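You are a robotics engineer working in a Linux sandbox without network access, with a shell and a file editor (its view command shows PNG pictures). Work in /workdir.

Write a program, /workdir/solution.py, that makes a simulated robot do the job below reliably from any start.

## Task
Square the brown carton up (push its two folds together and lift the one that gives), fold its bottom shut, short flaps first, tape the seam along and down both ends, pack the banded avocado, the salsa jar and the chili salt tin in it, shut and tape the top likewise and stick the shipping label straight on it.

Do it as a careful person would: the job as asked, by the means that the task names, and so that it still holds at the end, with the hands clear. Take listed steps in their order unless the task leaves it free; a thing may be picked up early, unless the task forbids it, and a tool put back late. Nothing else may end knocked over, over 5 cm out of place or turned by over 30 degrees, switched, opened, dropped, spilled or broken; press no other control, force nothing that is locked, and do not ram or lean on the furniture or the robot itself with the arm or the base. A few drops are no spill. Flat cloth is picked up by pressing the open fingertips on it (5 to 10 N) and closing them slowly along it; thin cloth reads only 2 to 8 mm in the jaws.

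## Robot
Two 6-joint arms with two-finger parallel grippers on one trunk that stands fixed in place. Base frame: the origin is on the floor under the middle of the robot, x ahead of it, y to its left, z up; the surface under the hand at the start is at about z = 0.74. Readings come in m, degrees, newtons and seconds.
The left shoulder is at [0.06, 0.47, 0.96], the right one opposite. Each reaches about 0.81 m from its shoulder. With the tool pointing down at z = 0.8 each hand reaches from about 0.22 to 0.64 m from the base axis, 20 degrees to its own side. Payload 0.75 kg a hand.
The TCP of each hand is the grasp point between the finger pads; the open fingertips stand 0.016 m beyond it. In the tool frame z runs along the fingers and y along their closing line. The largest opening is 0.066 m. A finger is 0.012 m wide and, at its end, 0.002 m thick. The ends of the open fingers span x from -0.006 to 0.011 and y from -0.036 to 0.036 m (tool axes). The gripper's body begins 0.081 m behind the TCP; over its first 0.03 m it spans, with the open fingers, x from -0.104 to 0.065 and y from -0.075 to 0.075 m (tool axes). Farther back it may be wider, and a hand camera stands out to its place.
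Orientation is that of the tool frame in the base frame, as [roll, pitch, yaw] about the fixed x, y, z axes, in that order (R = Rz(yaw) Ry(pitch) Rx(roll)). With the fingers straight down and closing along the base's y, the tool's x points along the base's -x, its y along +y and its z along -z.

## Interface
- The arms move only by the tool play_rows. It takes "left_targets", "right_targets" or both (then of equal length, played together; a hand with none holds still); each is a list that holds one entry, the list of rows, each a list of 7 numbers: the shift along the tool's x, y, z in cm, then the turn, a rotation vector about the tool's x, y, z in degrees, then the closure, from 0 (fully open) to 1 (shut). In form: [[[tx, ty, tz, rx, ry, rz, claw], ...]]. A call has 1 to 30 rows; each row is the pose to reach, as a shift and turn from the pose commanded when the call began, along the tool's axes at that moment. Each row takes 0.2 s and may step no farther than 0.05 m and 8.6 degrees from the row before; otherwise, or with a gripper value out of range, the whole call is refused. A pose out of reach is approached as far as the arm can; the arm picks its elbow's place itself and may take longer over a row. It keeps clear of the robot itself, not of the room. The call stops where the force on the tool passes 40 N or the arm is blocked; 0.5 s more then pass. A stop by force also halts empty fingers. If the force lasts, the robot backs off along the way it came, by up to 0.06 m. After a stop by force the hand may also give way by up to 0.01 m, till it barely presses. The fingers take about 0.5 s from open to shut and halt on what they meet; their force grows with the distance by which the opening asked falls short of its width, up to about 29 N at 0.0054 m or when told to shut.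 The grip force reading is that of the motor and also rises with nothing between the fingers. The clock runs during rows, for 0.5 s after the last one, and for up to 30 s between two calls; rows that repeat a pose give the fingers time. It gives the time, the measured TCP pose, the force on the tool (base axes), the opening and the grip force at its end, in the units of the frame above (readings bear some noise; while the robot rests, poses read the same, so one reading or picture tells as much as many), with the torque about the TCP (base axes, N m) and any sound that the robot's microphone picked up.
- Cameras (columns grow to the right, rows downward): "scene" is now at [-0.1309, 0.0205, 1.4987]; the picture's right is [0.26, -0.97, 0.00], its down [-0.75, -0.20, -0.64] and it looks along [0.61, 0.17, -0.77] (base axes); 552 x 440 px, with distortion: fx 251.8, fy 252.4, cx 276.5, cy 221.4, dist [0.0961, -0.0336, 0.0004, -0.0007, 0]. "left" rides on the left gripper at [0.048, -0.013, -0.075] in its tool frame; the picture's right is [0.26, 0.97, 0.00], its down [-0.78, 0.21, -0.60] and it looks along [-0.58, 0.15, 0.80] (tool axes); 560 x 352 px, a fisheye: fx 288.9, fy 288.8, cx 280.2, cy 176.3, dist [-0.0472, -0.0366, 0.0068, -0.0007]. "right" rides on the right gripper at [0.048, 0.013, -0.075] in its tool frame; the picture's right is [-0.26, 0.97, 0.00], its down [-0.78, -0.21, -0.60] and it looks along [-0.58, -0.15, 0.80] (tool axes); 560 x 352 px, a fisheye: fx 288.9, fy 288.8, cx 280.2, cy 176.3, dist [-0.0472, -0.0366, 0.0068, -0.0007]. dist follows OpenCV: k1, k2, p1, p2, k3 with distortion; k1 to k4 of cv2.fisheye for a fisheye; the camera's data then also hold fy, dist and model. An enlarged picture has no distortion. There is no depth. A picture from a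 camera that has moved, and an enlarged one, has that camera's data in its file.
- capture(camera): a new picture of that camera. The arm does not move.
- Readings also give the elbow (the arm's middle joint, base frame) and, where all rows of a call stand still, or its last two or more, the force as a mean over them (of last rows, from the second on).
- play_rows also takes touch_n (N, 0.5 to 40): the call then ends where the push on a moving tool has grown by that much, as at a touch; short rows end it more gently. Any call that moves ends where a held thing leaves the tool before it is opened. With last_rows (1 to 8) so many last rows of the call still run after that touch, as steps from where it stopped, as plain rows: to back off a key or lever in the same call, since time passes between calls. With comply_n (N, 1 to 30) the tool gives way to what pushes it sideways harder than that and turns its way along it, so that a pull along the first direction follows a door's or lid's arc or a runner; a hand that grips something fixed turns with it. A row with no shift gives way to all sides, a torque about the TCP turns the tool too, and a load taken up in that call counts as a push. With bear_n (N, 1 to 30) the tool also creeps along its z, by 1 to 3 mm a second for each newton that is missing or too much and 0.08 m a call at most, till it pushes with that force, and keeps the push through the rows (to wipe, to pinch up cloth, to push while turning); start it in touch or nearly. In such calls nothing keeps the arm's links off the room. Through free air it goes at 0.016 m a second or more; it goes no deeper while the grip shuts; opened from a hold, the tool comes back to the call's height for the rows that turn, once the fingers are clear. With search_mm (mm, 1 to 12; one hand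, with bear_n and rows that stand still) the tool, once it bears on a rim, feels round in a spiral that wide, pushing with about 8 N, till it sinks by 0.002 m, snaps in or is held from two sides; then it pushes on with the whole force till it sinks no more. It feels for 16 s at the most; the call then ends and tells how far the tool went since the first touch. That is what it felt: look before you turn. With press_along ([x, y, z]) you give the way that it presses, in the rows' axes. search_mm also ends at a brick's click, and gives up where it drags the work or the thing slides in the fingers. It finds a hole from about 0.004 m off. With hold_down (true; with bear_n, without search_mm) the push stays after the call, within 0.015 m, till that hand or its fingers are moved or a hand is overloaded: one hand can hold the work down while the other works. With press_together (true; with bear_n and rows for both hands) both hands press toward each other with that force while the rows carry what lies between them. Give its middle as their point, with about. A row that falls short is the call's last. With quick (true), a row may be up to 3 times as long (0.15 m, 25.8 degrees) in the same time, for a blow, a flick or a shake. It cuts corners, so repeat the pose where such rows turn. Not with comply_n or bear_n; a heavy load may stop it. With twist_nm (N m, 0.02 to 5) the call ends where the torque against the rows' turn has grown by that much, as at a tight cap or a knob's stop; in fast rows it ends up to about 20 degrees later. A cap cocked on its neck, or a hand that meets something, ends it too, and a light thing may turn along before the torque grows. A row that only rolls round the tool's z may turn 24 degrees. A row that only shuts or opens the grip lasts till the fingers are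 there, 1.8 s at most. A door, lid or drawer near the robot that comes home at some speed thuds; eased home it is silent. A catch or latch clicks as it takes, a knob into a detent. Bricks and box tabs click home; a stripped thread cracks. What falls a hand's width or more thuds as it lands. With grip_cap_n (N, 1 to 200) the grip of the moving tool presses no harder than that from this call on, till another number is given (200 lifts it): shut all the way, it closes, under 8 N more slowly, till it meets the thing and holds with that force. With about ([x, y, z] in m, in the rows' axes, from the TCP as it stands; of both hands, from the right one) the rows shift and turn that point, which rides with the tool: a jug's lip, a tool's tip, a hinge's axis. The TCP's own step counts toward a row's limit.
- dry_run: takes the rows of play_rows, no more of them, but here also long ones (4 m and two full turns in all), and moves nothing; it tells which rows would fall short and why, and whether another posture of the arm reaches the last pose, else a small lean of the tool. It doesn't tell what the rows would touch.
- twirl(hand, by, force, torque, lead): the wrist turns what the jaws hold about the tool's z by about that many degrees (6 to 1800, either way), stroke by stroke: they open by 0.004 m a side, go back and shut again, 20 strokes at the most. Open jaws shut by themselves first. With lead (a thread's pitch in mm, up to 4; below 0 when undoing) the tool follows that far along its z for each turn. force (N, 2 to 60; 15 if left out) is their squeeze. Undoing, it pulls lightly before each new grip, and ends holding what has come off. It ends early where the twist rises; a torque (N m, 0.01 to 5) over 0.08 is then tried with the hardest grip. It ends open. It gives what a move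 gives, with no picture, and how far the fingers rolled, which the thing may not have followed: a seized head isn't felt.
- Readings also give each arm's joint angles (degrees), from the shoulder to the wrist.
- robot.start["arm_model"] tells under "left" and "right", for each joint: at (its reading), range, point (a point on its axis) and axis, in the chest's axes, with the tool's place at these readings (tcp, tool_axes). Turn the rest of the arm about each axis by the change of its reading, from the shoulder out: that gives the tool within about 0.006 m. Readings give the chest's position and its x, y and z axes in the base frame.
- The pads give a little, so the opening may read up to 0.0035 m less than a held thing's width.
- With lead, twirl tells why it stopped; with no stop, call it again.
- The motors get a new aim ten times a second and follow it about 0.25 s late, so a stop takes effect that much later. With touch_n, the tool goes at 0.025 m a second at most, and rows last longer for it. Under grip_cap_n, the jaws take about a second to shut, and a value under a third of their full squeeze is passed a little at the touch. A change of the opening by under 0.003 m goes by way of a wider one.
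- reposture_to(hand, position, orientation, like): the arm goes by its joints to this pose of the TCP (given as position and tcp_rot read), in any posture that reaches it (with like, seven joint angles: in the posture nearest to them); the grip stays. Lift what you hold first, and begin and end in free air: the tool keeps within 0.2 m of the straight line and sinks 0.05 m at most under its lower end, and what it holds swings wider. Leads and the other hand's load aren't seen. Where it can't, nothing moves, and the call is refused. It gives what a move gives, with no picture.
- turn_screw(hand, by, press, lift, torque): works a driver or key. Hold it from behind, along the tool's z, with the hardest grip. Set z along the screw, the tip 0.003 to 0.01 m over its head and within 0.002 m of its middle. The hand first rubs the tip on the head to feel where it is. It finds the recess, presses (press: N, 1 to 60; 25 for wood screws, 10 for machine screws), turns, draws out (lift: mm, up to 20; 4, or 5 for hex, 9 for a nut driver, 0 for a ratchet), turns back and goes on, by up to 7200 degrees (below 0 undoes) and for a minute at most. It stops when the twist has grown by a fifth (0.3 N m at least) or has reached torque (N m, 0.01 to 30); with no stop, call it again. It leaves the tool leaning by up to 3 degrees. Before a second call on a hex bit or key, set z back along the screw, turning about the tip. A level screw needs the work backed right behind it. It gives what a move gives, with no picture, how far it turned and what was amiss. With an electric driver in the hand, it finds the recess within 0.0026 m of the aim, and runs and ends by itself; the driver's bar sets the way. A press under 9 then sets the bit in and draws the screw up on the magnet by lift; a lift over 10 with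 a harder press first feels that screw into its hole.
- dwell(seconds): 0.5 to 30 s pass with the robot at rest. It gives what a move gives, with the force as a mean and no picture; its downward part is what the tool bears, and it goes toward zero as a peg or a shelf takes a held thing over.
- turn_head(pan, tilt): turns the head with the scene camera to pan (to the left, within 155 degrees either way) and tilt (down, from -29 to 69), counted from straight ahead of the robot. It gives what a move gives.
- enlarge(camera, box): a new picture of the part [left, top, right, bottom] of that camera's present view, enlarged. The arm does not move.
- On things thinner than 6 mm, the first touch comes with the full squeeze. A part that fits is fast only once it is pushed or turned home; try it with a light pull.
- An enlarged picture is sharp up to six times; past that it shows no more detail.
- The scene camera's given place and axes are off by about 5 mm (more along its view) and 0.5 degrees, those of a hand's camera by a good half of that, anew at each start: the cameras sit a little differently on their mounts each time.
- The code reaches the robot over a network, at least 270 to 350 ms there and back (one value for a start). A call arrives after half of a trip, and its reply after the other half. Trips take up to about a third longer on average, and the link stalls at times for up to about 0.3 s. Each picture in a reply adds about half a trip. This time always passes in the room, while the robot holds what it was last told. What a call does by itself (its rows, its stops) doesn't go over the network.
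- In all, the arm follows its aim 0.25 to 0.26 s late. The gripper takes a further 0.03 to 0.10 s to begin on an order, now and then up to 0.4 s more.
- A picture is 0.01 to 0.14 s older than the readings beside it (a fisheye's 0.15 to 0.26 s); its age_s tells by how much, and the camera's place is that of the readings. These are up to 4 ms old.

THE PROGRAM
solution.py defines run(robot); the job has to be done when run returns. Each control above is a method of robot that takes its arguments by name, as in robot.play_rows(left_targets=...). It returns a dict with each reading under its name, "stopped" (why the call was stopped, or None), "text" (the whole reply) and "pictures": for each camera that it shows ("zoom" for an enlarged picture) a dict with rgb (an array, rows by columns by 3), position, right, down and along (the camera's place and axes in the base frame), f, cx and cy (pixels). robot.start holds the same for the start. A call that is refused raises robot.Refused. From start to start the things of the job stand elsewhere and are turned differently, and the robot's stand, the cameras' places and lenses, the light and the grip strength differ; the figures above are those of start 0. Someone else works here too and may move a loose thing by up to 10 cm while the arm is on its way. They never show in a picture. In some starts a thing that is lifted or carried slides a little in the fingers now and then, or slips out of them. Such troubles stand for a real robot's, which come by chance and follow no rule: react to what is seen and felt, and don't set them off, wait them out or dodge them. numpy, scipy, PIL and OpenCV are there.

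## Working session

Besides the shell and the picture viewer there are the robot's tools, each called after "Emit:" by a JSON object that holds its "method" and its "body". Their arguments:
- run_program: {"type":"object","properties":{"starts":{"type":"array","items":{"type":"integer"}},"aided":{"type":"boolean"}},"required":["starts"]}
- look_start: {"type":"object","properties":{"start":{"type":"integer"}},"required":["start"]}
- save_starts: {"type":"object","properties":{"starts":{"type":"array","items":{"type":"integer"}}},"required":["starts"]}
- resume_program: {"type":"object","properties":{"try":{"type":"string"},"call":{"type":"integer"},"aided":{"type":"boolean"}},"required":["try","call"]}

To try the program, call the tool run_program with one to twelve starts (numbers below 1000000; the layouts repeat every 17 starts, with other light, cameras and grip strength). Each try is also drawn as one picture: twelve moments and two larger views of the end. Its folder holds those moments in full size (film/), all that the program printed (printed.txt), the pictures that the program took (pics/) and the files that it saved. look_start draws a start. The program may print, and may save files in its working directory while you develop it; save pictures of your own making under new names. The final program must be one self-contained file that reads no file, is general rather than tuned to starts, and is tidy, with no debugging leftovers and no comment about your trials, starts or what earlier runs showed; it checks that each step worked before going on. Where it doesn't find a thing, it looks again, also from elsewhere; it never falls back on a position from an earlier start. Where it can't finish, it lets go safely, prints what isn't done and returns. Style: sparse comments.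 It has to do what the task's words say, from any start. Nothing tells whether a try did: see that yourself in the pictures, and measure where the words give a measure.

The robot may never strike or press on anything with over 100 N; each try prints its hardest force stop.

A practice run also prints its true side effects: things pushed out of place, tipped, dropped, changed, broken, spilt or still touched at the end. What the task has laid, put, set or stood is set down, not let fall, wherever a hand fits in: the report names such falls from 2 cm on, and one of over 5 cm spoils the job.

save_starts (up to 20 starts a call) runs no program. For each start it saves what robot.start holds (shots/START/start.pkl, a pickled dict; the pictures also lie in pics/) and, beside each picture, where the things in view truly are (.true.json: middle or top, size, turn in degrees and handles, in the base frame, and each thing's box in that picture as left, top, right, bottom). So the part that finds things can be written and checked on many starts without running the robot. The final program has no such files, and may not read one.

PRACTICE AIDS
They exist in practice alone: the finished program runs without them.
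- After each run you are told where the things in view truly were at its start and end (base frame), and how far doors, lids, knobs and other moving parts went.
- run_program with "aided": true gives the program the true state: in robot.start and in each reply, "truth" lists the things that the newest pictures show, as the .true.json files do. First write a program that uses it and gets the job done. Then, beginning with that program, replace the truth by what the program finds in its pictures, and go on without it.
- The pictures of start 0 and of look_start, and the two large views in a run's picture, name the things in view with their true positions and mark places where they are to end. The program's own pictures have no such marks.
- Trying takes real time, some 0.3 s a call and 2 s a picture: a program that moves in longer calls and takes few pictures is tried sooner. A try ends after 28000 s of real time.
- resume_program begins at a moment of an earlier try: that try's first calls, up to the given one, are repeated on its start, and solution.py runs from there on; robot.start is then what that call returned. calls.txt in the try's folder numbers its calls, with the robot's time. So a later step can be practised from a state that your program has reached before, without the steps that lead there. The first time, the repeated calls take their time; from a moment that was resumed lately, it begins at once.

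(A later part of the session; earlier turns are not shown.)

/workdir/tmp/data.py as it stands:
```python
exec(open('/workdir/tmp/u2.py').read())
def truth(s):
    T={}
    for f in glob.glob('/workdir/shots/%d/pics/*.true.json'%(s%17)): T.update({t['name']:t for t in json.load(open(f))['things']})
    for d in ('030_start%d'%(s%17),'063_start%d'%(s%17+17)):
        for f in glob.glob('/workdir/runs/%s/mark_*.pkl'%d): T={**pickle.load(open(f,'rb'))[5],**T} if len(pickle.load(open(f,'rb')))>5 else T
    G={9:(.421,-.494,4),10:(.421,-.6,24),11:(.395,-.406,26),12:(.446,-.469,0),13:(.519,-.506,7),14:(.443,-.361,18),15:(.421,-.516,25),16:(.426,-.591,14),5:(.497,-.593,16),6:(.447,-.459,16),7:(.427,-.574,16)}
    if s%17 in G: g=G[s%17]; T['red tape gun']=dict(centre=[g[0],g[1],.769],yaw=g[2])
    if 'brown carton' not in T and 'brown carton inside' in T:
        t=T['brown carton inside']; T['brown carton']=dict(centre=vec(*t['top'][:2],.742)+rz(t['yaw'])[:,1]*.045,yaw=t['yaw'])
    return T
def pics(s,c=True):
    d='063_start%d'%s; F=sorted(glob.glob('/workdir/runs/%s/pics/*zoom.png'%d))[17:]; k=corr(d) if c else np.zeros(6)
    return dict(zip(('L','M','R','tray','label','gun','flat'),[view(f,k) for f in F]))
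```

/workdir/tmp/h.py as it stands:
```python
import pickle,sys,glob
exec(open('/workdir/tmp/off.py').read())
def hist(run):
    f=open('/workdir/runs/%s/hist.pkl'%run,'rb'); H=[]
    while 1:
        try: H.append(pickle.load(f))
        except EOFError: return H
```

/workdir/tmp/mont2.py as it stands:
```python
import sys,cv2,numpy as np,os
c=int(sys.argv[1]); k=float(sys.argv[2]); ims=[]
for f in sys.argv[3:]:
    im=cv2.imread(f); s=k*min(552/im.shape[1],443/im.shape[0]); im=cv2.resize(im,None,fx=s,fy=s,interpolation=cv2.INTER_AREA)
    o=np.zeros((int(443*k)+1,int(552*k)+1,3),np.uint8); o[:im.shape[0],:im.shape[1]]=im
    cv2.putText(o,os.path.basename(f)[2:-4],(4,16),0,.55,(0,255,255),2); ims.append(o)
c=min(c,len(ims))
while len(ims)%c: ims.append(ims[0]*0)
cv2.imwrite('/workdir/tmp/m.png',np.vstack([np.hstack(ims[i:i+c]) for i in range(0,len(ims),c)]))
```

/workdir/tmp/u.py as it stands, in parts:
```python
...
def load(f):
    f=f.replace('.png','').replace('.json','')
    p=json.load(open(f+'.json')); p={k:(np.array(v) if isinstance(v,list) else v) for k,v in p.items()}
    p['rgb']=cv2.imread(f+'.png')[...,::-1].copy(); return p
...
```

```bash
cd /workdir; ls runs | tr '\n' ' '; nproc
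```

```text
002_start0 003_start0 004_start0 005_start0 006_start0 007_start0 008_start0 009_start0 010_start0 011_start4 012_start4 013_start11 014_start11 015_start11 016_start4 017_start4 018_start4 019_start4 020_start4 021_start11 021_start4 022_start4 023_start11 023_start4 024_start4 025_start4 026_start4 027_start4 028_start4 029_start4 030_start0 030_start1 030_start2 030_start3 030_start4 030_start5 030_start6 030_start7 030_start8 031_start0 032_start0 033_start0 034_start0 035_start0 036_start3 037_start0 038_start0 039_start0 040_start0 041_start0 042_start0 043_start0 044_start0 045_start0 046_start0 047_start0 048_start0 049_start0 050_start0 051_start0 052_start0 053_start0 054_start0 055_start0 056_start0 057_start0 058_start0 059_start0 060_start0 061_start0 062_start0 063_start17 063_start18 063_start19 063_start20 063_start21 063_start22 063_start23 063_start24 063_start25 064_start0 065_start0 066_start0 067_start0 068_start0 069_start0 070_start0 071_start0 072_start26 072_start27 072_start28 072_start29 072_start30 072_start31 072_start32 072_start33 073_start31 074_start19 075_start19 076_start19 2
```

```bash
cd /workdir; ls runs/070_start0 runs/031_start0; for r in 031_start0 032_start0 061_start0; do echo "== $r"; f=$(ls runs/$r/*.py 2>/dev/null | head -1); [ -n "$f" ] && awk '/^def run\(/,0' $f; done
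```

```text
runs/031_start0:
H.pkl
calls.txt
film
film.png
hist.pkl
log.txt
mark_w82.pkl
pics
printed.txt
s_0l.png
s_0r.png
s_a.png
solution.py

runs/070_start0:
calls.txt
film
film.png
hist.pkl
log.txt
mark_lifted.pkl
mark_pinch.pkl
mark_taped.pkl
pics
printed.txt
s_0far.png
s_1near.png
s_2.png
s_2h.png
s_3.png
s_40.png
s_41.png
s_42.png
s_43.png
s_5h.png
scene_lifted.pkl
scene_pinch.pkl
scene_taped.pkl
solution.py
== 031_start0
def run(robot):
    rig,eye,_=resume(robot,'030_start0','cal')
    C=tr('brown carton'); c=vec(*C['centre'][:2],TABLE); yaw=C['yaw']; u=rz(yaw)[:,0]
    RL,RR=tool(yaw,21),tool(yaw+180,35,90); a,b=c-0.1*u,c+0.24*u
    eye.look(c,.35)
    rig.reposture('left',*at_tip(a-.02*u+Z*.12,RL)[:2]); rig.reposture('right',*at_tip(b+.015*u+Z*.12,RR)[:2])
    rig.move(left=at_tip(a-.017*u+Z*.04,RL),right=at_tip(b+.015*u+Z*.05,RR,.011))
    rig.move(left=at_tip(a-.017*u+Z*.014,RL),right=at_tip(b+.015*u+Z*.016,RR),step=.01); brief(rig,'lo')
    log(rig.feel('right',-Z,2,.03),rig.feel('left',-Z,2,.03)); brief(rig,'down')
    rig.shift('left',u*.012,step=.004); rig.move(left=(rig.pose('left')[0],None,None,-Z*20)); brief(rig,'anchor')
    log(rig.feel('right',-u,4,.08,step=.012,lag=.02)); 
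    P=rig.goal('right')[0]; brief(rig,'in')
    rig.move(right=(None,None,None,-Z*2-u*14)); brief(rig,'push')
    shot(eye,'0l',a,.06); shot(eye,'0r',b,.06); eye.look(c,.35)
    p=rig.pose('right')[0]; P=P+u*((p-P)@u)
    for h in (.0,.005,.010,.02):
        rig.move(right=(P+Z*h,None,None,-u*14+Z*1),step=.003); brief(rig,'lift')
    if tr('brown carton left wall')['now']<4 and 0: return
    H=P-u*.14; p,R=rig.goal('left'); L=p+R@HEEL
    for w in (15,30,45,60,72,82):
        r=u*cos(w)+Z*sin(w); d=unit(u*.2+r*.14); F=np.interp(w,(15,45,90),(13,11,7))
        s=u*np.interp(w,(30,72),(0,.06)); R=tool(yaw,max(21,w-38))
        rig.move(right=(H+r*.14+s,None,None,-d*F-r*2),left=(L+s-R@HEEL,R,None,-Z*20 if w<40 else -Z*5+u*7),step=.008); brief(rig,w)
    shot(eye,'a',c+Z*.08,.25); MEM.update(H=H+s,u=u,c=c); pickle.dump(MEM,open('H.pkl','wb')); mark('w82',rig,eye)
    away(rig)
== 032_start0
def run(robot):
    rig,eye,_=resume(robot,'031_start0','w82'); M=pickle.load(open('/workdir/runs/031_start0/H.pkl','rb')); u,c=M['u'],M['c']
    eye.look(c,.35); brief(rig,'go')
    P=rig.pose('right')[0]; H=P-Z*.14
    rig.move(right=(P,None,None,-Z*14-u*5),rows=3); brief(rig,'press')
    rig.shift('left',-u*.01+Z*.005); brief(rig,'off')
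    rig.shift('left',[-u*.03+Z*.12][0]); rig.shift('left',-u*.15+Z*.08); brief(rig,'off')
    for w in (100,110,120,130):
        r=u*cos(w)+Z*sin(w); t=-u*sin(w)+Z*cos(w)
        rig.move(right=(H+r*.14,None,None,-r*np.interp(w,(90,130),(14,8))+t*5),step=.008); brief(rig,w)
    shot(eye,'a',c+Z*.08,.25)
    for w in (120,110,100,90,80):
        r=u*cos(w)+Z*sin(w); t=-u*sin(w)+Z*cos(w)
        rig.move(right=(H+r*.142,None,None,-r*1),step=.008); brief(rig,w)
    rig.shift('right',u*.03+Z*.05); brief(rig,'free')
    rig.call('dwell',seconds=10); shot(eye,'b',c+Z*.08,.25); brief(rig,'10s')
    mark('sq',rig,eye)
    away(rig)
== 061_start0
def run(robot):
    rig,eye,_=resume(robot,'059_start0','taped'); k=stood(eye); place=vec(.41,-.19,0)
    way,gap=lay_on_side(rig,k,place); shot(eye,'0',k.at(0,0,-.09),.17); brief(rig,gap,['right']); handshot(rig,'right','0h')
    for i in(2,4,6):
        rig.move(right=way[i-1:i+1],step=.015,swing=4); shot(eye,'%d'%i,place+Z*.84,.2); brief(rig,i,['right'])
    rig.move(right=way[7],step=.015,swing=4); rig.shift('right',-Z*.012,step=.004); shot(eye,'7',place+Z*.84,.2); brief(rig,'dn',['right'])
    rig.move(right=(None,None,.02),rows=4); rig.shift('right',-Y*.05,step=.01); rig.ceiling=.9; rig.rise('right')
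    c,yaw=lying(eye,place); mark('side',rig,eye)
    stand_up(rig,c,yaw,WORK,HALF_DEPTH+CARD); rig.ceiling=.93; rig.park('right'); shot(eye,'8',WORK+Z*.84,.2); stood(eye); mark('upright',rig,eye)
    away(rig)
```

```bash
cd /workdir; for r in 050 053 054 059 064 066 068 070 071 076; do d=$(ls -d runs/${r}_*); echo "== $d"; awk '/^def run\(/,0' $d/solution.py | cut -c1-330; done
```

```text
== runs/050_start0
def run(robot):
    rig,eye,_=resume(robot,'032_start0','sq'); eye.look(vec(.36,-.12,.8),.3)
    C=tr('brown carton'); yaw=C['yaw']; u,v=rz(yaw)[:,0],rz(yaw)[:,1]
    c=truebox()[0]; hinge=vec(*tr('brown carton back bottom flap')['pivot']); way=[]; roll=-90
    for a in(0,15,30,45,60,75,90):
        M=turn(-u*a); t=np.interp(a,(0,90),(66,0)); R=tool(yaw+90,t,roll); k=min(1,a/30); W=rz((-30-yaw)*max(0,a-30)/60)
        cc=c*(1-k)+k*WORK; cc[2]=TABLE+.121*sin(a)+.0735*cos(a)+k*.02
        way.append(at_tip(cc+W@(M@(hinge-c)-R[:,2]*.025),W@R)[:2])
    pre=(way[0][0]-v*.06-Z*.004,way[0][1])
    rig.shift('right',Z*.05); rig.enter('right',[(pre[0]+Z*.06,pre[1]),pre]+way)
    rig.move(right=(*pre,JAWS)); rig.move(right=(way[0][0]-Z*.004,))
    rig.move(right=(*way[0],0),rows=5); rig.move(right=(),rows=2)
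    rig.move(right=way[1:]); rig.move(right=(way[-1][0]-Z*.015,),step=.004); brief(rig,'down')
    rig.move(right=(None,None,.03),rows=4); rig.ceiling=.995; rig.rise('right')
    k=stood(eye); log(tr('brown carton right bottom flap')); mark('up',rig,eye)
    if DRY: k=Carton(WORK+Z*.912,-30); globals()['stood']=lambda e:k
    fold_short_flaps(rig,k); k=stood(eye); mark('short',rig,eye)
    fold_first_long_flap(rig,k); k=stood(eye)
    fold_long_flap(rig,k,'right',90); leave_long_flap(rig,k,'right'); k=stood(eye); mark('long',rig,eye)
    hold_flaps_shut(rig,k); shot(eye,'a',k.centre,.2); k=stood(eye); brief(rig,'hold'); mark('held',rig,eye)
    away(rig)
== runs/053_start0
def run(robot):
    rig,eye,_=resume(robot,'050_start0','up'); carton=stood(eye)
    for name in('far','near'):
        start_short_flap(rig,carton,name); carton=stood(eye)
    mark('pre',rig,eye)
    for h in HANDS:
        rig.enter(h, [short_flap_pose(carton, h, 10, 0.012)] + [short_flap_pose(carton, h, a) for a in (60, 130)])
    rig.settle(*HANDS); brief(rig,'in')
    for A in ((15,30),(45,60),(75,90),(105,120,135)):
        rig.move(**{h: [short_flap_pose(carton, h, a, 0, min(4, a / 20)) for a in A] for h in HANDS},step=0.008)
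        if A[0] in(15,45,105): shot(eye,'%03d'%(A[0]),carton.centre,.17)
        brief(rig,A[-1])
    rig.call('dwell', seconds=25); brief(rig,'held')
    rig.move(**{h: [short_flap_pose(carton, h, a, 0.004) for a in range(120, 44, -25)] for h in HANDS}, step=0.01)
    for h in HANDS: rig.rise(h)
    k=stood(eye); mark('short',rig,eye)
    if DRY or min(tr('brown carton %s bottom flap'%n)['now'] for n in('left','right'))>65:
        fold_first_long_flap(rig,k); k=stood(eye)
        fold_long_flap(rig,k,'right',90); leave_long_flap(rig,k,'right'); k=stood(eye); mark('long',rig,eye)
        hold_flaps_shut(rig,k); shot(eye,'a',k.centre,.2); k=stood(eye); brief(rig,'hold'); mark('held',rig,eye)
    away(rig)
== runs/054_start0
def run(robot):
    rig,eye,_=resume(robot,'053_start0','short'); k=stood(eye)
    fold_first_long_flap(rig,k); k=stood(eye)
    fold_long_flap(rig,k,'right',90); leave_long_flap(rig,k,'right'); k=stood(eye); mark('long',rig,eye)
    hold_flaps_shut(rig,k); shot(eye,'a',k.centre,.2); k=stood(eye); brief(rig,'hold'); mark('held',rig,eye)
    away(rig)
== runs/059_start0
def run(robot):
    rig,eye,_=resume(robot,'057_start0','steady'); k=stood(eye); gun=loadgun(rig,'055_start0'); savegun(gun)
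    def look(n,pic=False):
        p,R=rig.pose('right')
        eye.look(k.centre+Z*.05,.3); gunlog(rig,gun,n,k)
    log(posture('right',[tape_pose(gun,k,-.115,z,-70) for z in(0,-.06)],rig.arms['right'].q))
    r=ROLLER_RADIUS; wall=END+r; F=8
    for w in [(.012-END,r,-55,0,7),(-END,r,-60,0,4),(-wall+.002,.008,-68,0,1),(-wall,-.006,-70,0,1),(-wall,-.003,-70,-8,1),(-wall,-.018,-70,-8,1),(-wall,-.032,-70,-8,1),(-wall,-.046,-70,-8,1),(-wall,-.06,-70,-8,1),(-wall,-.06,-60,-8,1),(-wall,-.06,-52,-8,1),(-wall,-.062,-45,-8,1),(-wall,-.064,-38,-8,1)]:
        rig.move(right=tape_pose(gun,k,*w),step=.005,swing=3); look(fm(w[2:]))
    rig.move(right=[tape_pose(gun,k,-wall-.04,-.064,-34),tape_pose(gun,k,-wall-.04,.04,-34)])
    rig.shift('left',Z*.05); rig.park('left')
    put_gun_down(rig,gun,vec(.467,-.441,GUN_HEIGHT),-10)
    rig.park('right'); shot(eye,'near',k.at(-.04,0,-.02),.13); stood(eye); mark('taped',rig,eye)
    away(rig)
== runs/064_start0
def run(robot):
    sc,rig,eye=sresume(robot,'061_start0','upright'); sc.carton=k=Carton(WORK+Z*.843,-30,.103); sc.measure()
    _move=rig.move; state={}
    def move(**a):
        if a.get('rows')==4 and state.get('n'):
            n=state['n']; h='right' if 'right' in a else 'left'; eye.look(rig.tip(h),.25); brief(rig,'  release g%.1f'%(rig.gap(h)*1000),[h]); glog('held',n)
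            if h=='right': shot(eye,n,k.at(0,0,.03),.15)
        return _move(**a)
    rig.move=move
    for n in GOODS:
        state['n']=n; sc.find(n); p=plan_packing(sc,n)
        if p[0]<4:
            p,place=plan_relay(sc,n); log(n,'relay',p[0],carry_good(sc,'left',n,*p[1:])); rig.park('left')
            sc.things[n].place=place; sc.things[n].yaw=heading(p[2][0][1][:,2]); t=sc.find(n); log('  seen',mm(t.place),t.yaw,t.score); glog('true',n); p=plan_packing(sc,n)
        log(n,'pack',p[0],carry_good(sc,'right',n,*p[1:])); rig.park('right'); sc.things[n].place=None; sc.measure(); glog('in',n,k)
    del rig.move
    shot(eye,'z',k.centre,.13); smark('packed',sc); away(rig)
== runs/066_start0
def run(robot):
    sc,rig,eye=sresume(robot,'064_start0','packed'); k=sc.carton
    slide_carton(rig,k,WORK,-30); sc.measure()
    fold_short_flaps(rig,k); shot(eye,'1',k.at(0,0,.03),.17); brief(rig,'short')
    fold_first_long_flap(rig,k); sc.measure()
    fold_long_flap(rig,k,'right',90); leave_long_flap(rig,k,'right'); rig.park('right'); sc.measure(); shot(eye,'2',k.centre,.15); smark('long',sc)
    hold_flaps_shut(rig,k); shot(eye,'3',k.centre,.17); brief(rig,'held'); smark('held',sc)
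    g=sc.find('tape gun'); log(mm(g.place),g.yaw); gun=take_gun(rig,g.place,g.yaw); W=tape_way(gun,k)
    rig.enter('right',W[0][:1]+[]) if 0 else None
    log('tape ease',ease('right',sum(W,[])),*['%.0f'%(1000*clearance(np.vstack([np.vstack([hand_points(*w[:2]),w[0]+rig.arms['right'].held@w[1].T]) for w in S]),[PLATFORM,TABLE_TOP])) for S in W])
    smark('gun',sc); away(rig)
== runs/068_start0
def run(robot):
    sc,rig,eye=sresume(robot,'067_start0','over'); k=sc.carton; gun=Gun(rig)
    def fit(n):
        p,R=rig.pose('right'); v=shot(eye,n,p+R@(gun.origin+gun.axes@X*.07),.11); g=copy.copy(gun); s=0 if DRY else g.fit(v)
        log('   fit %.2f'%s,mm((p+R@g.roller-k.centre-Z*CARD)@np.c_[k.u,k.n,Z]),fm(rotvec(gun.axes.T@g.axes))); return g
    gun=fit('00'); gun.carry(); savegun(gun)
    r,F=ROLLER_RADIUS,8; wall=END+r
    for i,w in enumerate([(wall+.02,-.062,15),(wall+.004,-.062,15),(wall,-.052,15,F),(wall,-.03,15,F),(wall,-.004,15,F),(wall-.002,r+.002,15,2),(END-.008,r+.003,12),(END-.01,r,12,0,F),(.07,r,9,1,F),(.04,r,6,1,F),(-.01,r,0,1,F)]):
        rig.move(right=tape_pose(gun,k,*w),step=.008,swing=4); 
        if i>1: fit('%02d'%i)
        eye.look(k.centre+Z*.05,.3); gunlog(rig,gun,'%d'%i,k)
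    away(rig)
== runs/070_start0
def run(robot):
    sc,rig,eye=sresume(robot,'067_start0','over'); k=sc.carton; gun=loadgun(rig,'068_start0'); gun.carry(); W=tape_way(gun,k)
    for i,S in enumerate(W):
        if i==4: rig.move(left=[(rig.goal('left')[0]+Z*.03,),(rig.goal('left')[0]+Z*.04+k.n*.2,)])
        for w in (S if i in(1,2,6) else [S]):
            rig.move(right=w,step=.02 if i in(0,8) else .008,swing=4); eye.look(k.centre+Z*.05,.3); gunlog(rig,gun,'%d'%i,k)
        if i==4:
            p,R,*_=steady_pose(k,.025); rig.move(left=[(p-R[:,2]*vec(1,1,0)*.12+Z*.02,R,0),(p,R)]); rig.move(left=steady_pose(k,0,20),step=.006)
    rig.shift('left',Z*.05); rig.park('left'); g=sc.things['tape gun']
    put_gun_down(rig,gun,g.place,g.yaw); rig.ceiling=.86
    rig.enter('right',[(k.at(.19,0,.03),tool(k.yaw+180,10))]); handshot(rig,'right','0far')
    rig.park('right'); k.flaps=dict.fromkeys(FLAPS,90); sc.measure(); shot(eye,'1near',k.at(-.02,0,-.02),.13); smark('taped',sc)
    L=sc.find('label'); log(mm(L.place),L.yaw)
    def way(roll): return [label_pose(L.place+Z*.01,L.yaw,65,roll,.024,.04),label_pose(L.place,L.yaw,65,roll),label_pose(k.at(0,.03,.05),k.yaw,62,roll),label_pose(k.at(0,.03,CARD),k.yaw,62,roll)]
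    log([ease('left',way(r)) for r in(90,-90)]); roll=max((90,-90),key=lambda r:ease('left',way(r))); w=way(roll)
    rig.enter('left',w); rig.settle('left'); rig.move(left=w[1],step=.008); rig.settle('left'); shot(eye,'2',L.place,.1); handshot(rig,'left','2h')
    log('gap',pinch(rig,'left')); shot(eye,'3',L.place,.1); glog('pinch','label'); smark('pinch',sc)
    d=rz(L.yaw)[:,0]
    for i,(b,z) in enumerate(((.02,.005),(.04,.01),(.04,.02),(.0,.05))):
        rig.shift('left',-d*b+Z*z,step=.008); shot(eye,'4%d'%i,rig.tip('left')+d*.04,.1); glog('pull','label'); brief(rig,'',['left']); log([ (n,t) for n,t in TRUTH.items() if 'label' in n and 'feeder' not in n][:1] if i==3 else '')
    handshot(rig,'left','5h'); smark('lifted',sc,roll=roll); away(rig)
== runs/071_start0
def run(robot):
    sc,rig,eye=sresume(robot,'070_start0','lifted'); k=sc.carton; roll=MEM['roll']; c=k.at(0,.026,CARD); end=c+k.u*.057
    def pose(a,r,gap=None): return at_tip(end+(Z*sin(a)-k.u*cos(a))*r,tool(k.yaw,63,roll),gap)
    def see(n):
        shot(eye,n,c+Z*.02,.11); t=tr('shipping label'); log(n,'tip',mm((rig.tip('left')-c)@rz(k.yaw)),mm((vec(*t['centre'])-c)@rz(k.yaw)),t['yaw']+90,t['tilt'],t['foot_top_z'],'F',fm(rig.force('left')),fm(rig.force('right')),angles()[:24])
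    p,R,*_=pose(39,.092)
    rig.move(left=[(rig.goal('left')[0]+Z*.04,),(p+Z*.03,R),(p+Z*.012,R)],step=.02); rig.settle('left'); see('0')
    for i,(a,r) in enumerate(((36,.092),(25,.093),(13,.094),(3,.094))):
        rig.move(left=pose(a,r),step=.005); see('1%d'%i)
    smark('laid',sc,roll=roll)
    R=tool(k.yaw+110,30)
    def press(x,y,up=0,F=0): return at_tip(c+k.u*x+k.n*y+Z*up,R,0,-Z*F)
    rig.enter('right',[press(.0,0,.02),press(.05,0)]); rig.settle('right'); rig.move(right=press(0,0,0,6),step=.005); see('2')
    rig.move(right=press(.05,0,0,6),step=.008); rig.move(right=[press(.05,0,.012),press(.0,0,.012),press(.0,0,0,6)],step=.008); see('3')
    p=rig.goal('left')[0]; rig.move(left=(p+Z*.003,None,.008),rows=4); see('4')
    for i in range(3): rig.shift('left',-k.u*.012,step=.004); see('5%d'%i)
    rig.move(left=(rig.goal('left')[0]-k.u*.03+Z*.05,)); rig.park('left'); see('6')
    rig.move(right=press(-.05,0,0,6),step=.008); rig.move(right=press(-.05,0,.02)); rig.park('right'); see('7'); away(rig)
== runs/076_start19
def run(robot):
    sc,rig,eye=sresume(robot,'063_start19','cal')
    f=sc.find('flat carton',vec(.43,-.17),.22); yaw=f.yaw; u=rz(yaw)[:,0]; c=f.place
    W=squaring_ways(c,yaw,-.03)
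    for h in HANDS: rig.enter(h,W[h])
    rig.move(left=(W['left'][1][0]+Z*.01,),right=(W['right'][1][0]+Z*.012,),step=.01); rig.settle(*HANDS); eye.look(c,.35); brief(rig,'lo')
    log(rig.feel('right',-Z,2,.03,step=.004),rig.feel('left',-Z,2,.03,step=.004)); brief(rig,'down')
    rig.shift('left',0,-Z*20); A=rig.tip('left'); brief(rig,'anchor')
    log(rig.feel('right',-u,4,.06,step=.012)); brief(rig,'in')
    rig.shift('right',0,-u*14-Z*2); brief(rig,'push')
    shot(eye,'0r',rig.tip('right'),.06); eye.look(c,.35)
    B=rig.goal('right')[0]+rig.goal('right')[1]@TIP; B=B-u*(rig.lag('right')@u); log(mm(B),mm(rig.goal('right')[1][:,1]))
    for w in (0,2,4,8,18,28):
        r=u*cos(w)+Z*sin(w); d=unit(u*.2+r*.14); F=np.interp(w,(15,45,90),(14,11,7))
        rig.move(right=lifter_pose(B,yaw,w,-d*F-r*np.interp(w,(6,15),(0,2))),left=anchor_pose(A,yaw,w,-Z*np.interp(w,(18,28),(20,8))+u*np.interp(w,(18,28),(0,6))),step=.003 if w<11 else .008); brief(rig,w)
    if not DRY and tr('brown carton left wall')['now']<15: return away(rig)
    for w in (34,40,46,56,66,76,84,90):
        r=u*cos(w)+Z*sin(w); d=unit(u*.2+r*.14); F=np.interp(w,(15,45,90),(14,11,7))
        rig.move(right=lifter_pose(B,yaw,w,-d*F-r*2),left=anchor_pose(A,yaw,w,u*F*.9-Z*2),step=.008); brief(rig,w)
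    shot(eye,'a',c+Z*.08,.25)
    rig.move(right=lifter_pose(B,yaw,92,-Z*14-u*5),rows=3); brief(rig,'press')
    rig.shift('left',-u*.012+Z*.005); rig.shift('left',-u*.05+Z*.12); brief(rig,'off'); rig.park('left')
    for w in (100,110,120,128):
        r=u*cos(w)+Z*sin(w); t=-u*sin(w)+Z*cos(w)
        rig.move(right=lifter_pose(B,yaw,w,-r*np.interp(w,(90,130),(14,6))+t*5),step=.008); brief(rig,w)
    shot(eye,'b',c+Z*.08,.25)
    rig.move(right=[lifter_pose(B+Z*.002,yaw,w) for w in (120,110,100,90,80)],step=.008); brief(rig,80)
    rig.shift('right',u*.03+Z*.05); rig.park('right'); brief(rig,'free')
    sc.things['flat carton'].place=None; sc.carton=k=Carton(lying_centre(c,yaw)-rz(yaw)[:,1]*HALF_DEPTH,yaw,WALL,True); k.skew=-7; log(mm(k.centre))
    sc.measure(.02,5); shot(eye,'c',c+Z*.08,.25); smark('sq',sc)
    away(rig)
```

```bash
cd /workdir; cat runs/031_start0/log.txt runs/032_start0/log.txt | cut -c1-200; echo; cat runs/070_start0/log.txt | cut -c1-220 | head -40; tail -20 runs/071_start0/log.txt | cut -c1-200
```

```text
lo l(361,53,752)e(0,1,-2)F(1,-0,3) r(368,-320,757)e(0,0,1)F(-7,-1,8) C(363,-65,742) y-89 t0 w=2
True True
down l(360,53,744)e(-1,1,-0)F(1,-0,10) r(366,-319,750)e(-2,1,1)F(5,0,-3) C(363,-65,742) y-89 t0 w=2
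anchor l(367,46,744)e(1,1,-0)F(2,-3,25) r(365,-319,751)e(-2,1,1)F(4,1,-2) C(363,-65,742) y-89 t0 w=2
True
in l(367,47,744)e(1,2,-0)F(2,-1,26) r(369,-293,752)e(2,-1,2)F(8,-2,-5) C(364,-58,746) y-90 t2 w=2
push l(367,47,744)e(1,2,-0)F(2,-1,27) r(370,-292,754)e(3,0,4)F(-6,-15,8) C(364,-58,746) y-90 t1 w=2
lift l(367,47,744)e(1,2,-0)F(0,-1,27) r(370,-292,754)e(3,1,4)F(-2,-15,-2) C(365,-58,746) y-90 t1 w=2
lift l(367,47,744)e(1,2,-0)F(0,0,28) r(369,-292,758)e(2,0,3)F(8,-11,-7) C(364,-58,747) y-90 t1 w=2
lift l(367,47,744)e(1,2,-0)F(1,-1,28) r(368,-292,762)e(1,1,2)F(6,-11,-8) C(364,-58,747) y-90 t1 w=4
lift l(367,47,744)e(1,2,-0)F(1,-0,26) r(368,-291,772)e(1,1,2)F(8,-12,-7) C(364,-58,748) y-90 t1 w=7
15 l(367,47,744)e(1,2,-0)F(1,-0,27) r(368,-287,786)e(1,0,0)F(-0,-13,-6) C(364,-58,746) y-90 t2 w=16
30 l(367,47,744)e(1,2,-0)F(1,-1,25) r(369,-273,822)e(3,0,2)F(-1,-13,-2) C(364,-58,745) y-90 t2 w=33
   #73 stops so far: 1, the hardest at 41 N stopped in row 3 (left hand): the force on the tool passed its limit at 41 N (the readings are from after the stop); the commanded pose is now the measured 
45 l(369,46,744)e(0,0,0)F(5,-4,3) r(369,-271,834)e(0,0,0)F(1,-2,4) C(366,-60,747) y-91 t1 w=35
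   #74 stops so far: 1, the hardest at 41 N
60 l(366,3,746)e(-1,1,1)F(-5,14,2) r(368,-258,877)e(1,7,6)F(-0,-5,2) C(364,-103,744) y-90 t1 w=67
   #75 stops so far: 1, the hardest at 41 N
72 l(363,-16,746)e(-4,-1,1)F(2,3,2) r(365,-246,887)e(-2,9,4)F(-0,-3,1) C(361,-122,745) y-90 t2 w=80
   #76 stops so far: 1, the hardest at 41 N
82 l(361,-19,749)e(-7,-5,3)F(1,1,2) r(364,-222,890)e(-2,10,2)F(-3,-4,6) C(359,-124,747) y-90 t3 w=92
MARK w82 call 77 t 110.2
   #78 stops so far: 1, the hardest at 41 N
go l(361,-19,749)e(-7,-5,3)F(1,1,2) r(364,-222,890)e(-2,10,2)F(-3,-4,6) C(359,-124,747) y-89 t3 w=92
press l(360,-19,748)e(-7,-5,2)F(1,1,2) r(364,-218,890)e(-0,5,-0)F(1,-0,16) C(359,-124,747) y-89 t3 w=94
off l(355,-15,755)e(-12,-11,4)F(6,-7,-7) r(364,-217,890)e(-0,5,-0)F(1,-1,16) C(358,-124,742) y-89 t0 w=91
off l(352,169,955)e(-12,-7,3)F(7,-5,-2) r(363,-217,890)e(-0,5,-0)F(2,-1,16) C(358,-124,742) y-89 t0 w=91
100 l(351,169,955)e(-13,-6,3)F(7,-4,-2) r(361,-191,888)e(-2,7,-0)F(-3,-2,10) C(358,-124,742) y-89 t0 w=102
110 l(351,169,955)e(-13,-6,3)F(6,-5,-2) r(360,-168,881)e(-2,7,-1)F(-4,-2,9) C(358,-124,742) y-89 t0 w=112
120 l(351,169,955)e(-13,-6,3)F(4,-3,-2) r(360,-147,870)e(-2,6,-1)F(-3,0,9) C(358,-124,742) y-89 t0 w=121
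130 l(351,170,955)e(-13,-6,3)F(4,-3,-2) r(360,-133,851)e(-2,-1,-6)F(-6,-6,6) C(358,-137,742) y-90 t0 w=135
120 l(350,170,955)e(-13,-6,3)F(4,-2,-2) r(362,-149,873)e(-0,2,-0)F(7,6,-4) C(360,-125,742) y-89 t0 w=121
110 l(350,170,955)e(-14,-6,3)F(4,-3,-1) r(363,-172,883)e(-0,2,-1)F(7,5,-4) C(360,-125,742) y-89 t0 w=110
100 l(350,170,955)e(-14,-6,3)F(3,-1,-2) r(362,-195,889)e(-1,3,-1)F(8,5,-4) C(360,-125,742) y-89 t0 w=101
90 l(350,170,955)e(-14,-6,4)F(4,-2,-2) r(363,-219,892)e(-1,3,0)F(8,4,-4) C(360,-125,742) y-89 t0 w=90
80 l(350,170,955)e(-14,-5,4)F(3,-2,-2) r(363,-244,891)e(-1,3,1)F(8,4,-2) C(360,-125,742) y-89 t0 w=83
free l(350,170,955)e(-14,-5,4)F(2,-2,-2) r(364,-273,941)e(-0,4,1)F(0,0,-7) C(360,-125,742) y-89 t0 w=83
10s l(350,170,955)e(-14,-5,4)F(2,-1,-2) r(366,-273,943)e(1,4,3)F(4,1,-3) C(360,-125,742) y-89 t0 w=83
MARK sq call 95 t 146.9

0 goal (141,0,-50) est (139,-2,-48) true (137,-7,-52) dR (-4,0,0) grip (-56,-15,-6) F (2,1,0) g21.8 C(429,-111,792) y-31 t90 lt=90 w=90 ft=90 kt=90 rt=90
1 goal (124,-0,-48) est (121,-2,-52) true (119,-0,-56) dR (2,1,0) grip (-56,-16,-6) F (18,1,-5) g21.8 C(429,-111,792) y-31 t90 lt=90 w=90 ft=90 kt=90 rt=90
   #592 heard: rip, snap, rip
1 goal (116,-0,-36) est (94,2,-41) true (109,2,-53) dR (-0,1,6) grip (-56,-14,-6) F (17,-0,-7) g23.1 C(429,-111,792) y-31 t90 lt=90 w=90 ft=90 kt=90 rt=90
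   #594 heard: rip
2 goal (116,-0,4) est (94,5,0) true (109,7,-12) dR (0,1,6) grip (-55,-13,-6) F (9,-2,-11) g23.1 C(429,-111,792) y-31 t90 lt=90 w=90 ft=90 kt=90 rt=90
2 goal (84,-0,20) est (84,-1,17) true (83,-2,10) dR (1,0,1) grip (-58,-14,-6) F (15,2,-2) g21.8 C(429,-111,792) y-31 t90 lt=90 w=90 ft=90 kt=90 rt=90
   #598 heard: rip, rip, rip
3 goal (-10,0,12) est (-10,-1,14) true (-18,-5,11) dR (-3,-0,-2) grip (-56,-15,-6) F (9,3,8) g22.0 C(429,-111,792) y-31 t90 lt=90 w=90 ft=90 kt=90 rt=90
   #601 heard: rip, rip
4 goal (-74,0,12) est (-75,-4,6) true (-64,-7,10) dR (0,-0,5) grip (-53,-13,-6) F (-1,-9,-1) g22.2 C(429,-111,792) y-31 t90 ft=90 lt=90 w=90 kt=90 rt=90
   #605 heard: rip, rip
5 goal (-119,-0,-12) est (-122,-1,-15) true (-122,-2,-16) dR (-2,1,0) grip (-51,-15,-6) F (-1,-0,-0) g21.8 C(429,-111,792) y-31 t90 ft=90 rt=90 lt=90 kt=90 w=90
   #607 heard: rip
6 goal (-116,-0,-12) est (-110,-3,-15) true (-122,-4,-31) dR (-2,1,-5) grip (-51,-15,-6) F (-6,13,-9) g22.9 C(429,-111,792) y-31 t90 ft=90 rt=90 lt=90 kt=90 w=90
   #609 heard: rip, snap, rip
6 goal (-116,-0,-50) est (-109,-3,-51) true (-123,-4,-68) dR (-2,1,-6) grip (-51,-15,-6) F (-6,4,0) g22.9 C(429,-111,792) y-31 t90 ft=90 rt=90 lt=90 kt=90 w=90
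   #611 heard: snap
7 goal (-116,0,-54) est (-107,3,-49) true (-127,-3,-61) dR (-2,-1,-6) grip (-53,-15,-6) F (-5,13,-4) g22.9 C(429,-111,792) y-31 t90 ft=90 rt=90 lt=90 kt=90 w=90
8 goal (-151,-0,40) est (-151,1,40) true (-164,-0,33) dR (-2,1,-3) grip (-54,-14,-6) F (0,2,-9) g22.2 C(429,-111,792) y-31 t90 ft=90 rt=90 lt=90 kt=90 w=90
  carton (402,-175,843) y-31.4 s-2.5 (90,90,90,90) 0.50 err(9,-2) y-0.4 |  kt=90 w=90 rt=90 lt=90 ft=90
MARK taped call 633 t 1216.9
(544,181,815) -22.603643595448375
[np.float64(15.110043766796593), np.float64(20.42932879118417)]
gap 0.0
   pinch label ('(536,179,822)', 'y-112 t0')
MARK pinch call 648 t 1244.3
   pull label ('(512,193,829)', 'y-112 t33')
 l(487,206,822)e(1,1,2)F(5,-3,-5) C(429,-111,792) y-31 t90 kt=90 ft=90 w=90 lt=90 rt=90

   pull label ('(478,207,824)', 'y-112 t4')
 l(450,222,830)e(1,2,-0)F(5,-3,-7) C(429,-111,792) y-31 t90 kt=90 w=90 ft=90 lt=90 rt=90

   pull label ('(433,226,822)', 'y-112 t39')
 l(412,238,850)e(0,2,0)F(5,-4,-7) C(429,-111,792) y-31 t90 kt=90 w=90 rt=90 ft=90 lt=90

   pull label ('(435,223,874)', 'y-112 t39')
 l(413,235,902)e(1,-0,2)F(0,1,-7) C(429,-111,792) y-31 t90 kt=90 w=90 rt=90 ft=90 lt=90
[('shipping label', {'name': 'shipping label', 'centre': [0.435, 0.223, 0.874], 'size': [0.076, 0.114, 0.0], 'yaw': -112.0, 'tilt': 39, 'foot_top_z': [0.841, 0.908]})]
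MARK lifted call 657 t 1254.8
0 tip (-15,-0,68) (9,-4,41) -31.0 41 [0.853, 0.922] F (0,-2,-5) (2,-1,0) C(429,-111,792) y-31 t90
10 tip (-18,1,58) (7,-4,32) -31.0 39 [0.845, 0.911] F (-0,-2,3) (1,0,1) C(429,-111,792) y-31 t90
11 tip (-27,-0,45) (2,-4,25) -31.0 29 [0.845, 0.898] F (4,-9,-2) (-0,0,1) C(429,-111,792) y-31 t90
12 tip (-34,0,24) (-1,-4,15) -31.0 16 [0.845, 0.878] F (-0,3,2) (0,0,1) C(429,-111,792) y-31 t90
13 tip (-36,0,10) (-3,-4,8) -31.0 1 [0.845, 0.863] F (0,-3,3) (1,-1,0) C(429,-111,792) y-31 t90
MARK laid call 670 t 1274.3
2 tip (-37,1,9) (-3,-4,8) -31.0 0 [0.844, 0.863] F (2,-2,3) (-3,-4,18) C(429,-111,792) y-31 t90
3 tip (-37,1,9) (-3,-4,7) -31.0 0 [0.844, 0.863] F (1,-0,4) (-2,-3,19) C(430,-111,792) y-31 t90
4 tip (-40,0,5) (-4,-3,3) -31.0 0 [0.844, 0.854] F (3,-8,-7) (-2,-4,19) C(430,-110,792) y-31 t90
50 tip (-50,2,7) (-4,-3,2) -31.0 0 [0.844, 0.852] F (4,-13,-7) (-2,-3,18) C(430,-110,792) y-31 t90
51 tip (-61,1,6) (-4,-3,2) -31.0 0 [0.844, 0.851] F (5,-12,-6) (-2,-3,18) C(430,-110,792) y-31 t90
52 tip (-74,2,7) (-4,-3,2) -31.0 0 [0.844, 0.851] F (3,-12,-6) (-2,-4,17) C(430,-110,792) y-31 t90
6 tip (-429,469,214) (-4,-3,1) -31.0 0 [0.844, 0.85] F (2,1,2) (-4,-4,17) C(430,-110,792) y-31 t90
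7 tip (-429,469,213) (-21,-2,-0) -30.0 0 [0.844, 0.848] F (1,2,1) (7,-0,3) C(415,-101,792) y-30 t90
```

```bash
cd /workdir; cat tmp/q2.py tmp/q3.py tmp/u2.py; cat last.sh; python3 - <<'E'
import pickle
f=open('/workdir/runs/070_start0/hist.pkl','rb')
while True:
    try: r=pickle.load(f)
    except EOFError: break
    if 'heard' in r[2]['text']: print({k:v for k,v in r[2].items() if k in('heard','stopped')}, list(r[2])); break
E
cp -r src tmp/src_bak_076
```

```text
exec(open('/workdir/tmp/data.py').read())
for s in range(17,34):
    d='%s_start%d'%('063' if s<26 else '072',s); F=sorted(glob.glob('/workdir/runs/%s/pics/*zoom.png'%d)); v=view(F[16],corr(d)); wood=wood_tone(v)
    P=lattice((300,420),(-560,-880),(740,740)); t=sample(tones(v.rgb),v.project(P),cv2.BORDER_CONSTANT)-wood; t=t.reshape(21,-1,3)
    print(s-17,*['%3.0f'%(100*np.sort(r[:,1])[-3]) for r in t[4:]])
print('  ',*['%3.0f'%(-100*y) for y in P.reshape(21,-1,3)[4:,0,1]])
exec(open('/workdir/tmp/data.py').read())
for run in ('059_start0','070_start0'):
  H=hist(run)
  for i,(n,args,r,A) in enumerate(H):
    if 'heard' in r['text']: print(run,i,[l for l in r['text'].split('\n') if 'heard' in l],[k for k in r if not k.startswith(('left','right'))] if i<9 else '')
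F=sorted(glob.glob('/workdir/runs/070_start0/pics/*zoom.png')); k=Carton(0,0,0); wood,T,C,_=pickle.load(open('/workdir/runs/070_start0/scene_taped.pkl','rb')); k.__dict__.update(C)
im=cv2.imread('/workdir/runs/070_start0/s_1near.png')
for f in F:
    v=view(f,corr('070_start0'))
    if np.abs((255*(v.rgb[...,::-1]/255)**.75).astype(np.uint8)-im.astype(int)).max()<2 if v.rgb.shape==im.shape else 0: break
t=tones(v.rgb)
for n,P in dict(top=[k.at(a,0,CARD) for a in np.linspace(-.09,.09,5)],off=[k.at(a,.05,CARD) for a in np.linspace(-.09,.09,5)],leg=[k.at(-END,0,-a) for a in np.linspace(.005,.045,5)],offleg=[k.at(-END,.05,-a) for a in np.linspace(.005,.045,5)]).items(): print(n,*[fm(x,2) for x in sample(t,v.project(np.array(P)))-wood])
exec(open('/workdir/tmp/h.py').read())
import json
def view(f,corr=np.zeros(6)):
    d=json.load(open(f[:-4]+'.json')); d=d.get('camera',d); d['rgb']=cv2.imread(f)[...,::-1]; return View(d,corr)
def corr(run):
    return pickle.load(open(sorted(glob.glob('/workdir/runs/%s/mark_*.pkl'%run))[0],'rb'))[1]
def rectify(v,o,ax,ay,w,h,s=2000):
    g=np.stack(np.meshgrid(np.arange(-w/2,w/2,1/s),np.arange(-h/2,h/2,1/s)),-1); return sample(v.rgb,v.project(o+g[...,:1]*ax+g[...,1:]*ay))
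def save(im,n='m'): cv2.imwrite('/workdir/tmp/%s.png'%n,(255*(np.clip(im[...,::-1],0,255)/255)**.75).astype(np.uint8))
#!/bin/bash
ls -d /workdir/runs/* | tail -1
{'stopped': None, 'heard': 'rip, snap, rip'} ['stopped', 'text', 'time_s', 'left_position', 'left_tcp_rot', 'left_contact_force', 'left_torque', 'left_finger_gap', 'left_finger_force', 'left_joint angles', 'left_elbow', 'right_position', 'right_tcp_rot', 'right_contact_force', 'right_torque', 'right_finger_gap', 'right_finger_force', 'right_joint angles', 'right_elbow', "right joints allow a turn about the tool's z of", 'chest position', 'chest axes', 'head pan, tilt', 'heard', 'stops so far', 'truth']
```

```bash
cd /workdir; python3 tmp/mont2.py 3 0.8 runs/070_start0/s_2.png runs/070_start0/s_43.png runs/070_start0/s_5h.png runs/071_start0/s_0.png runs/071_start0/s_6.png runs/071_start0/s_7.png
```

```text
(no output)
```

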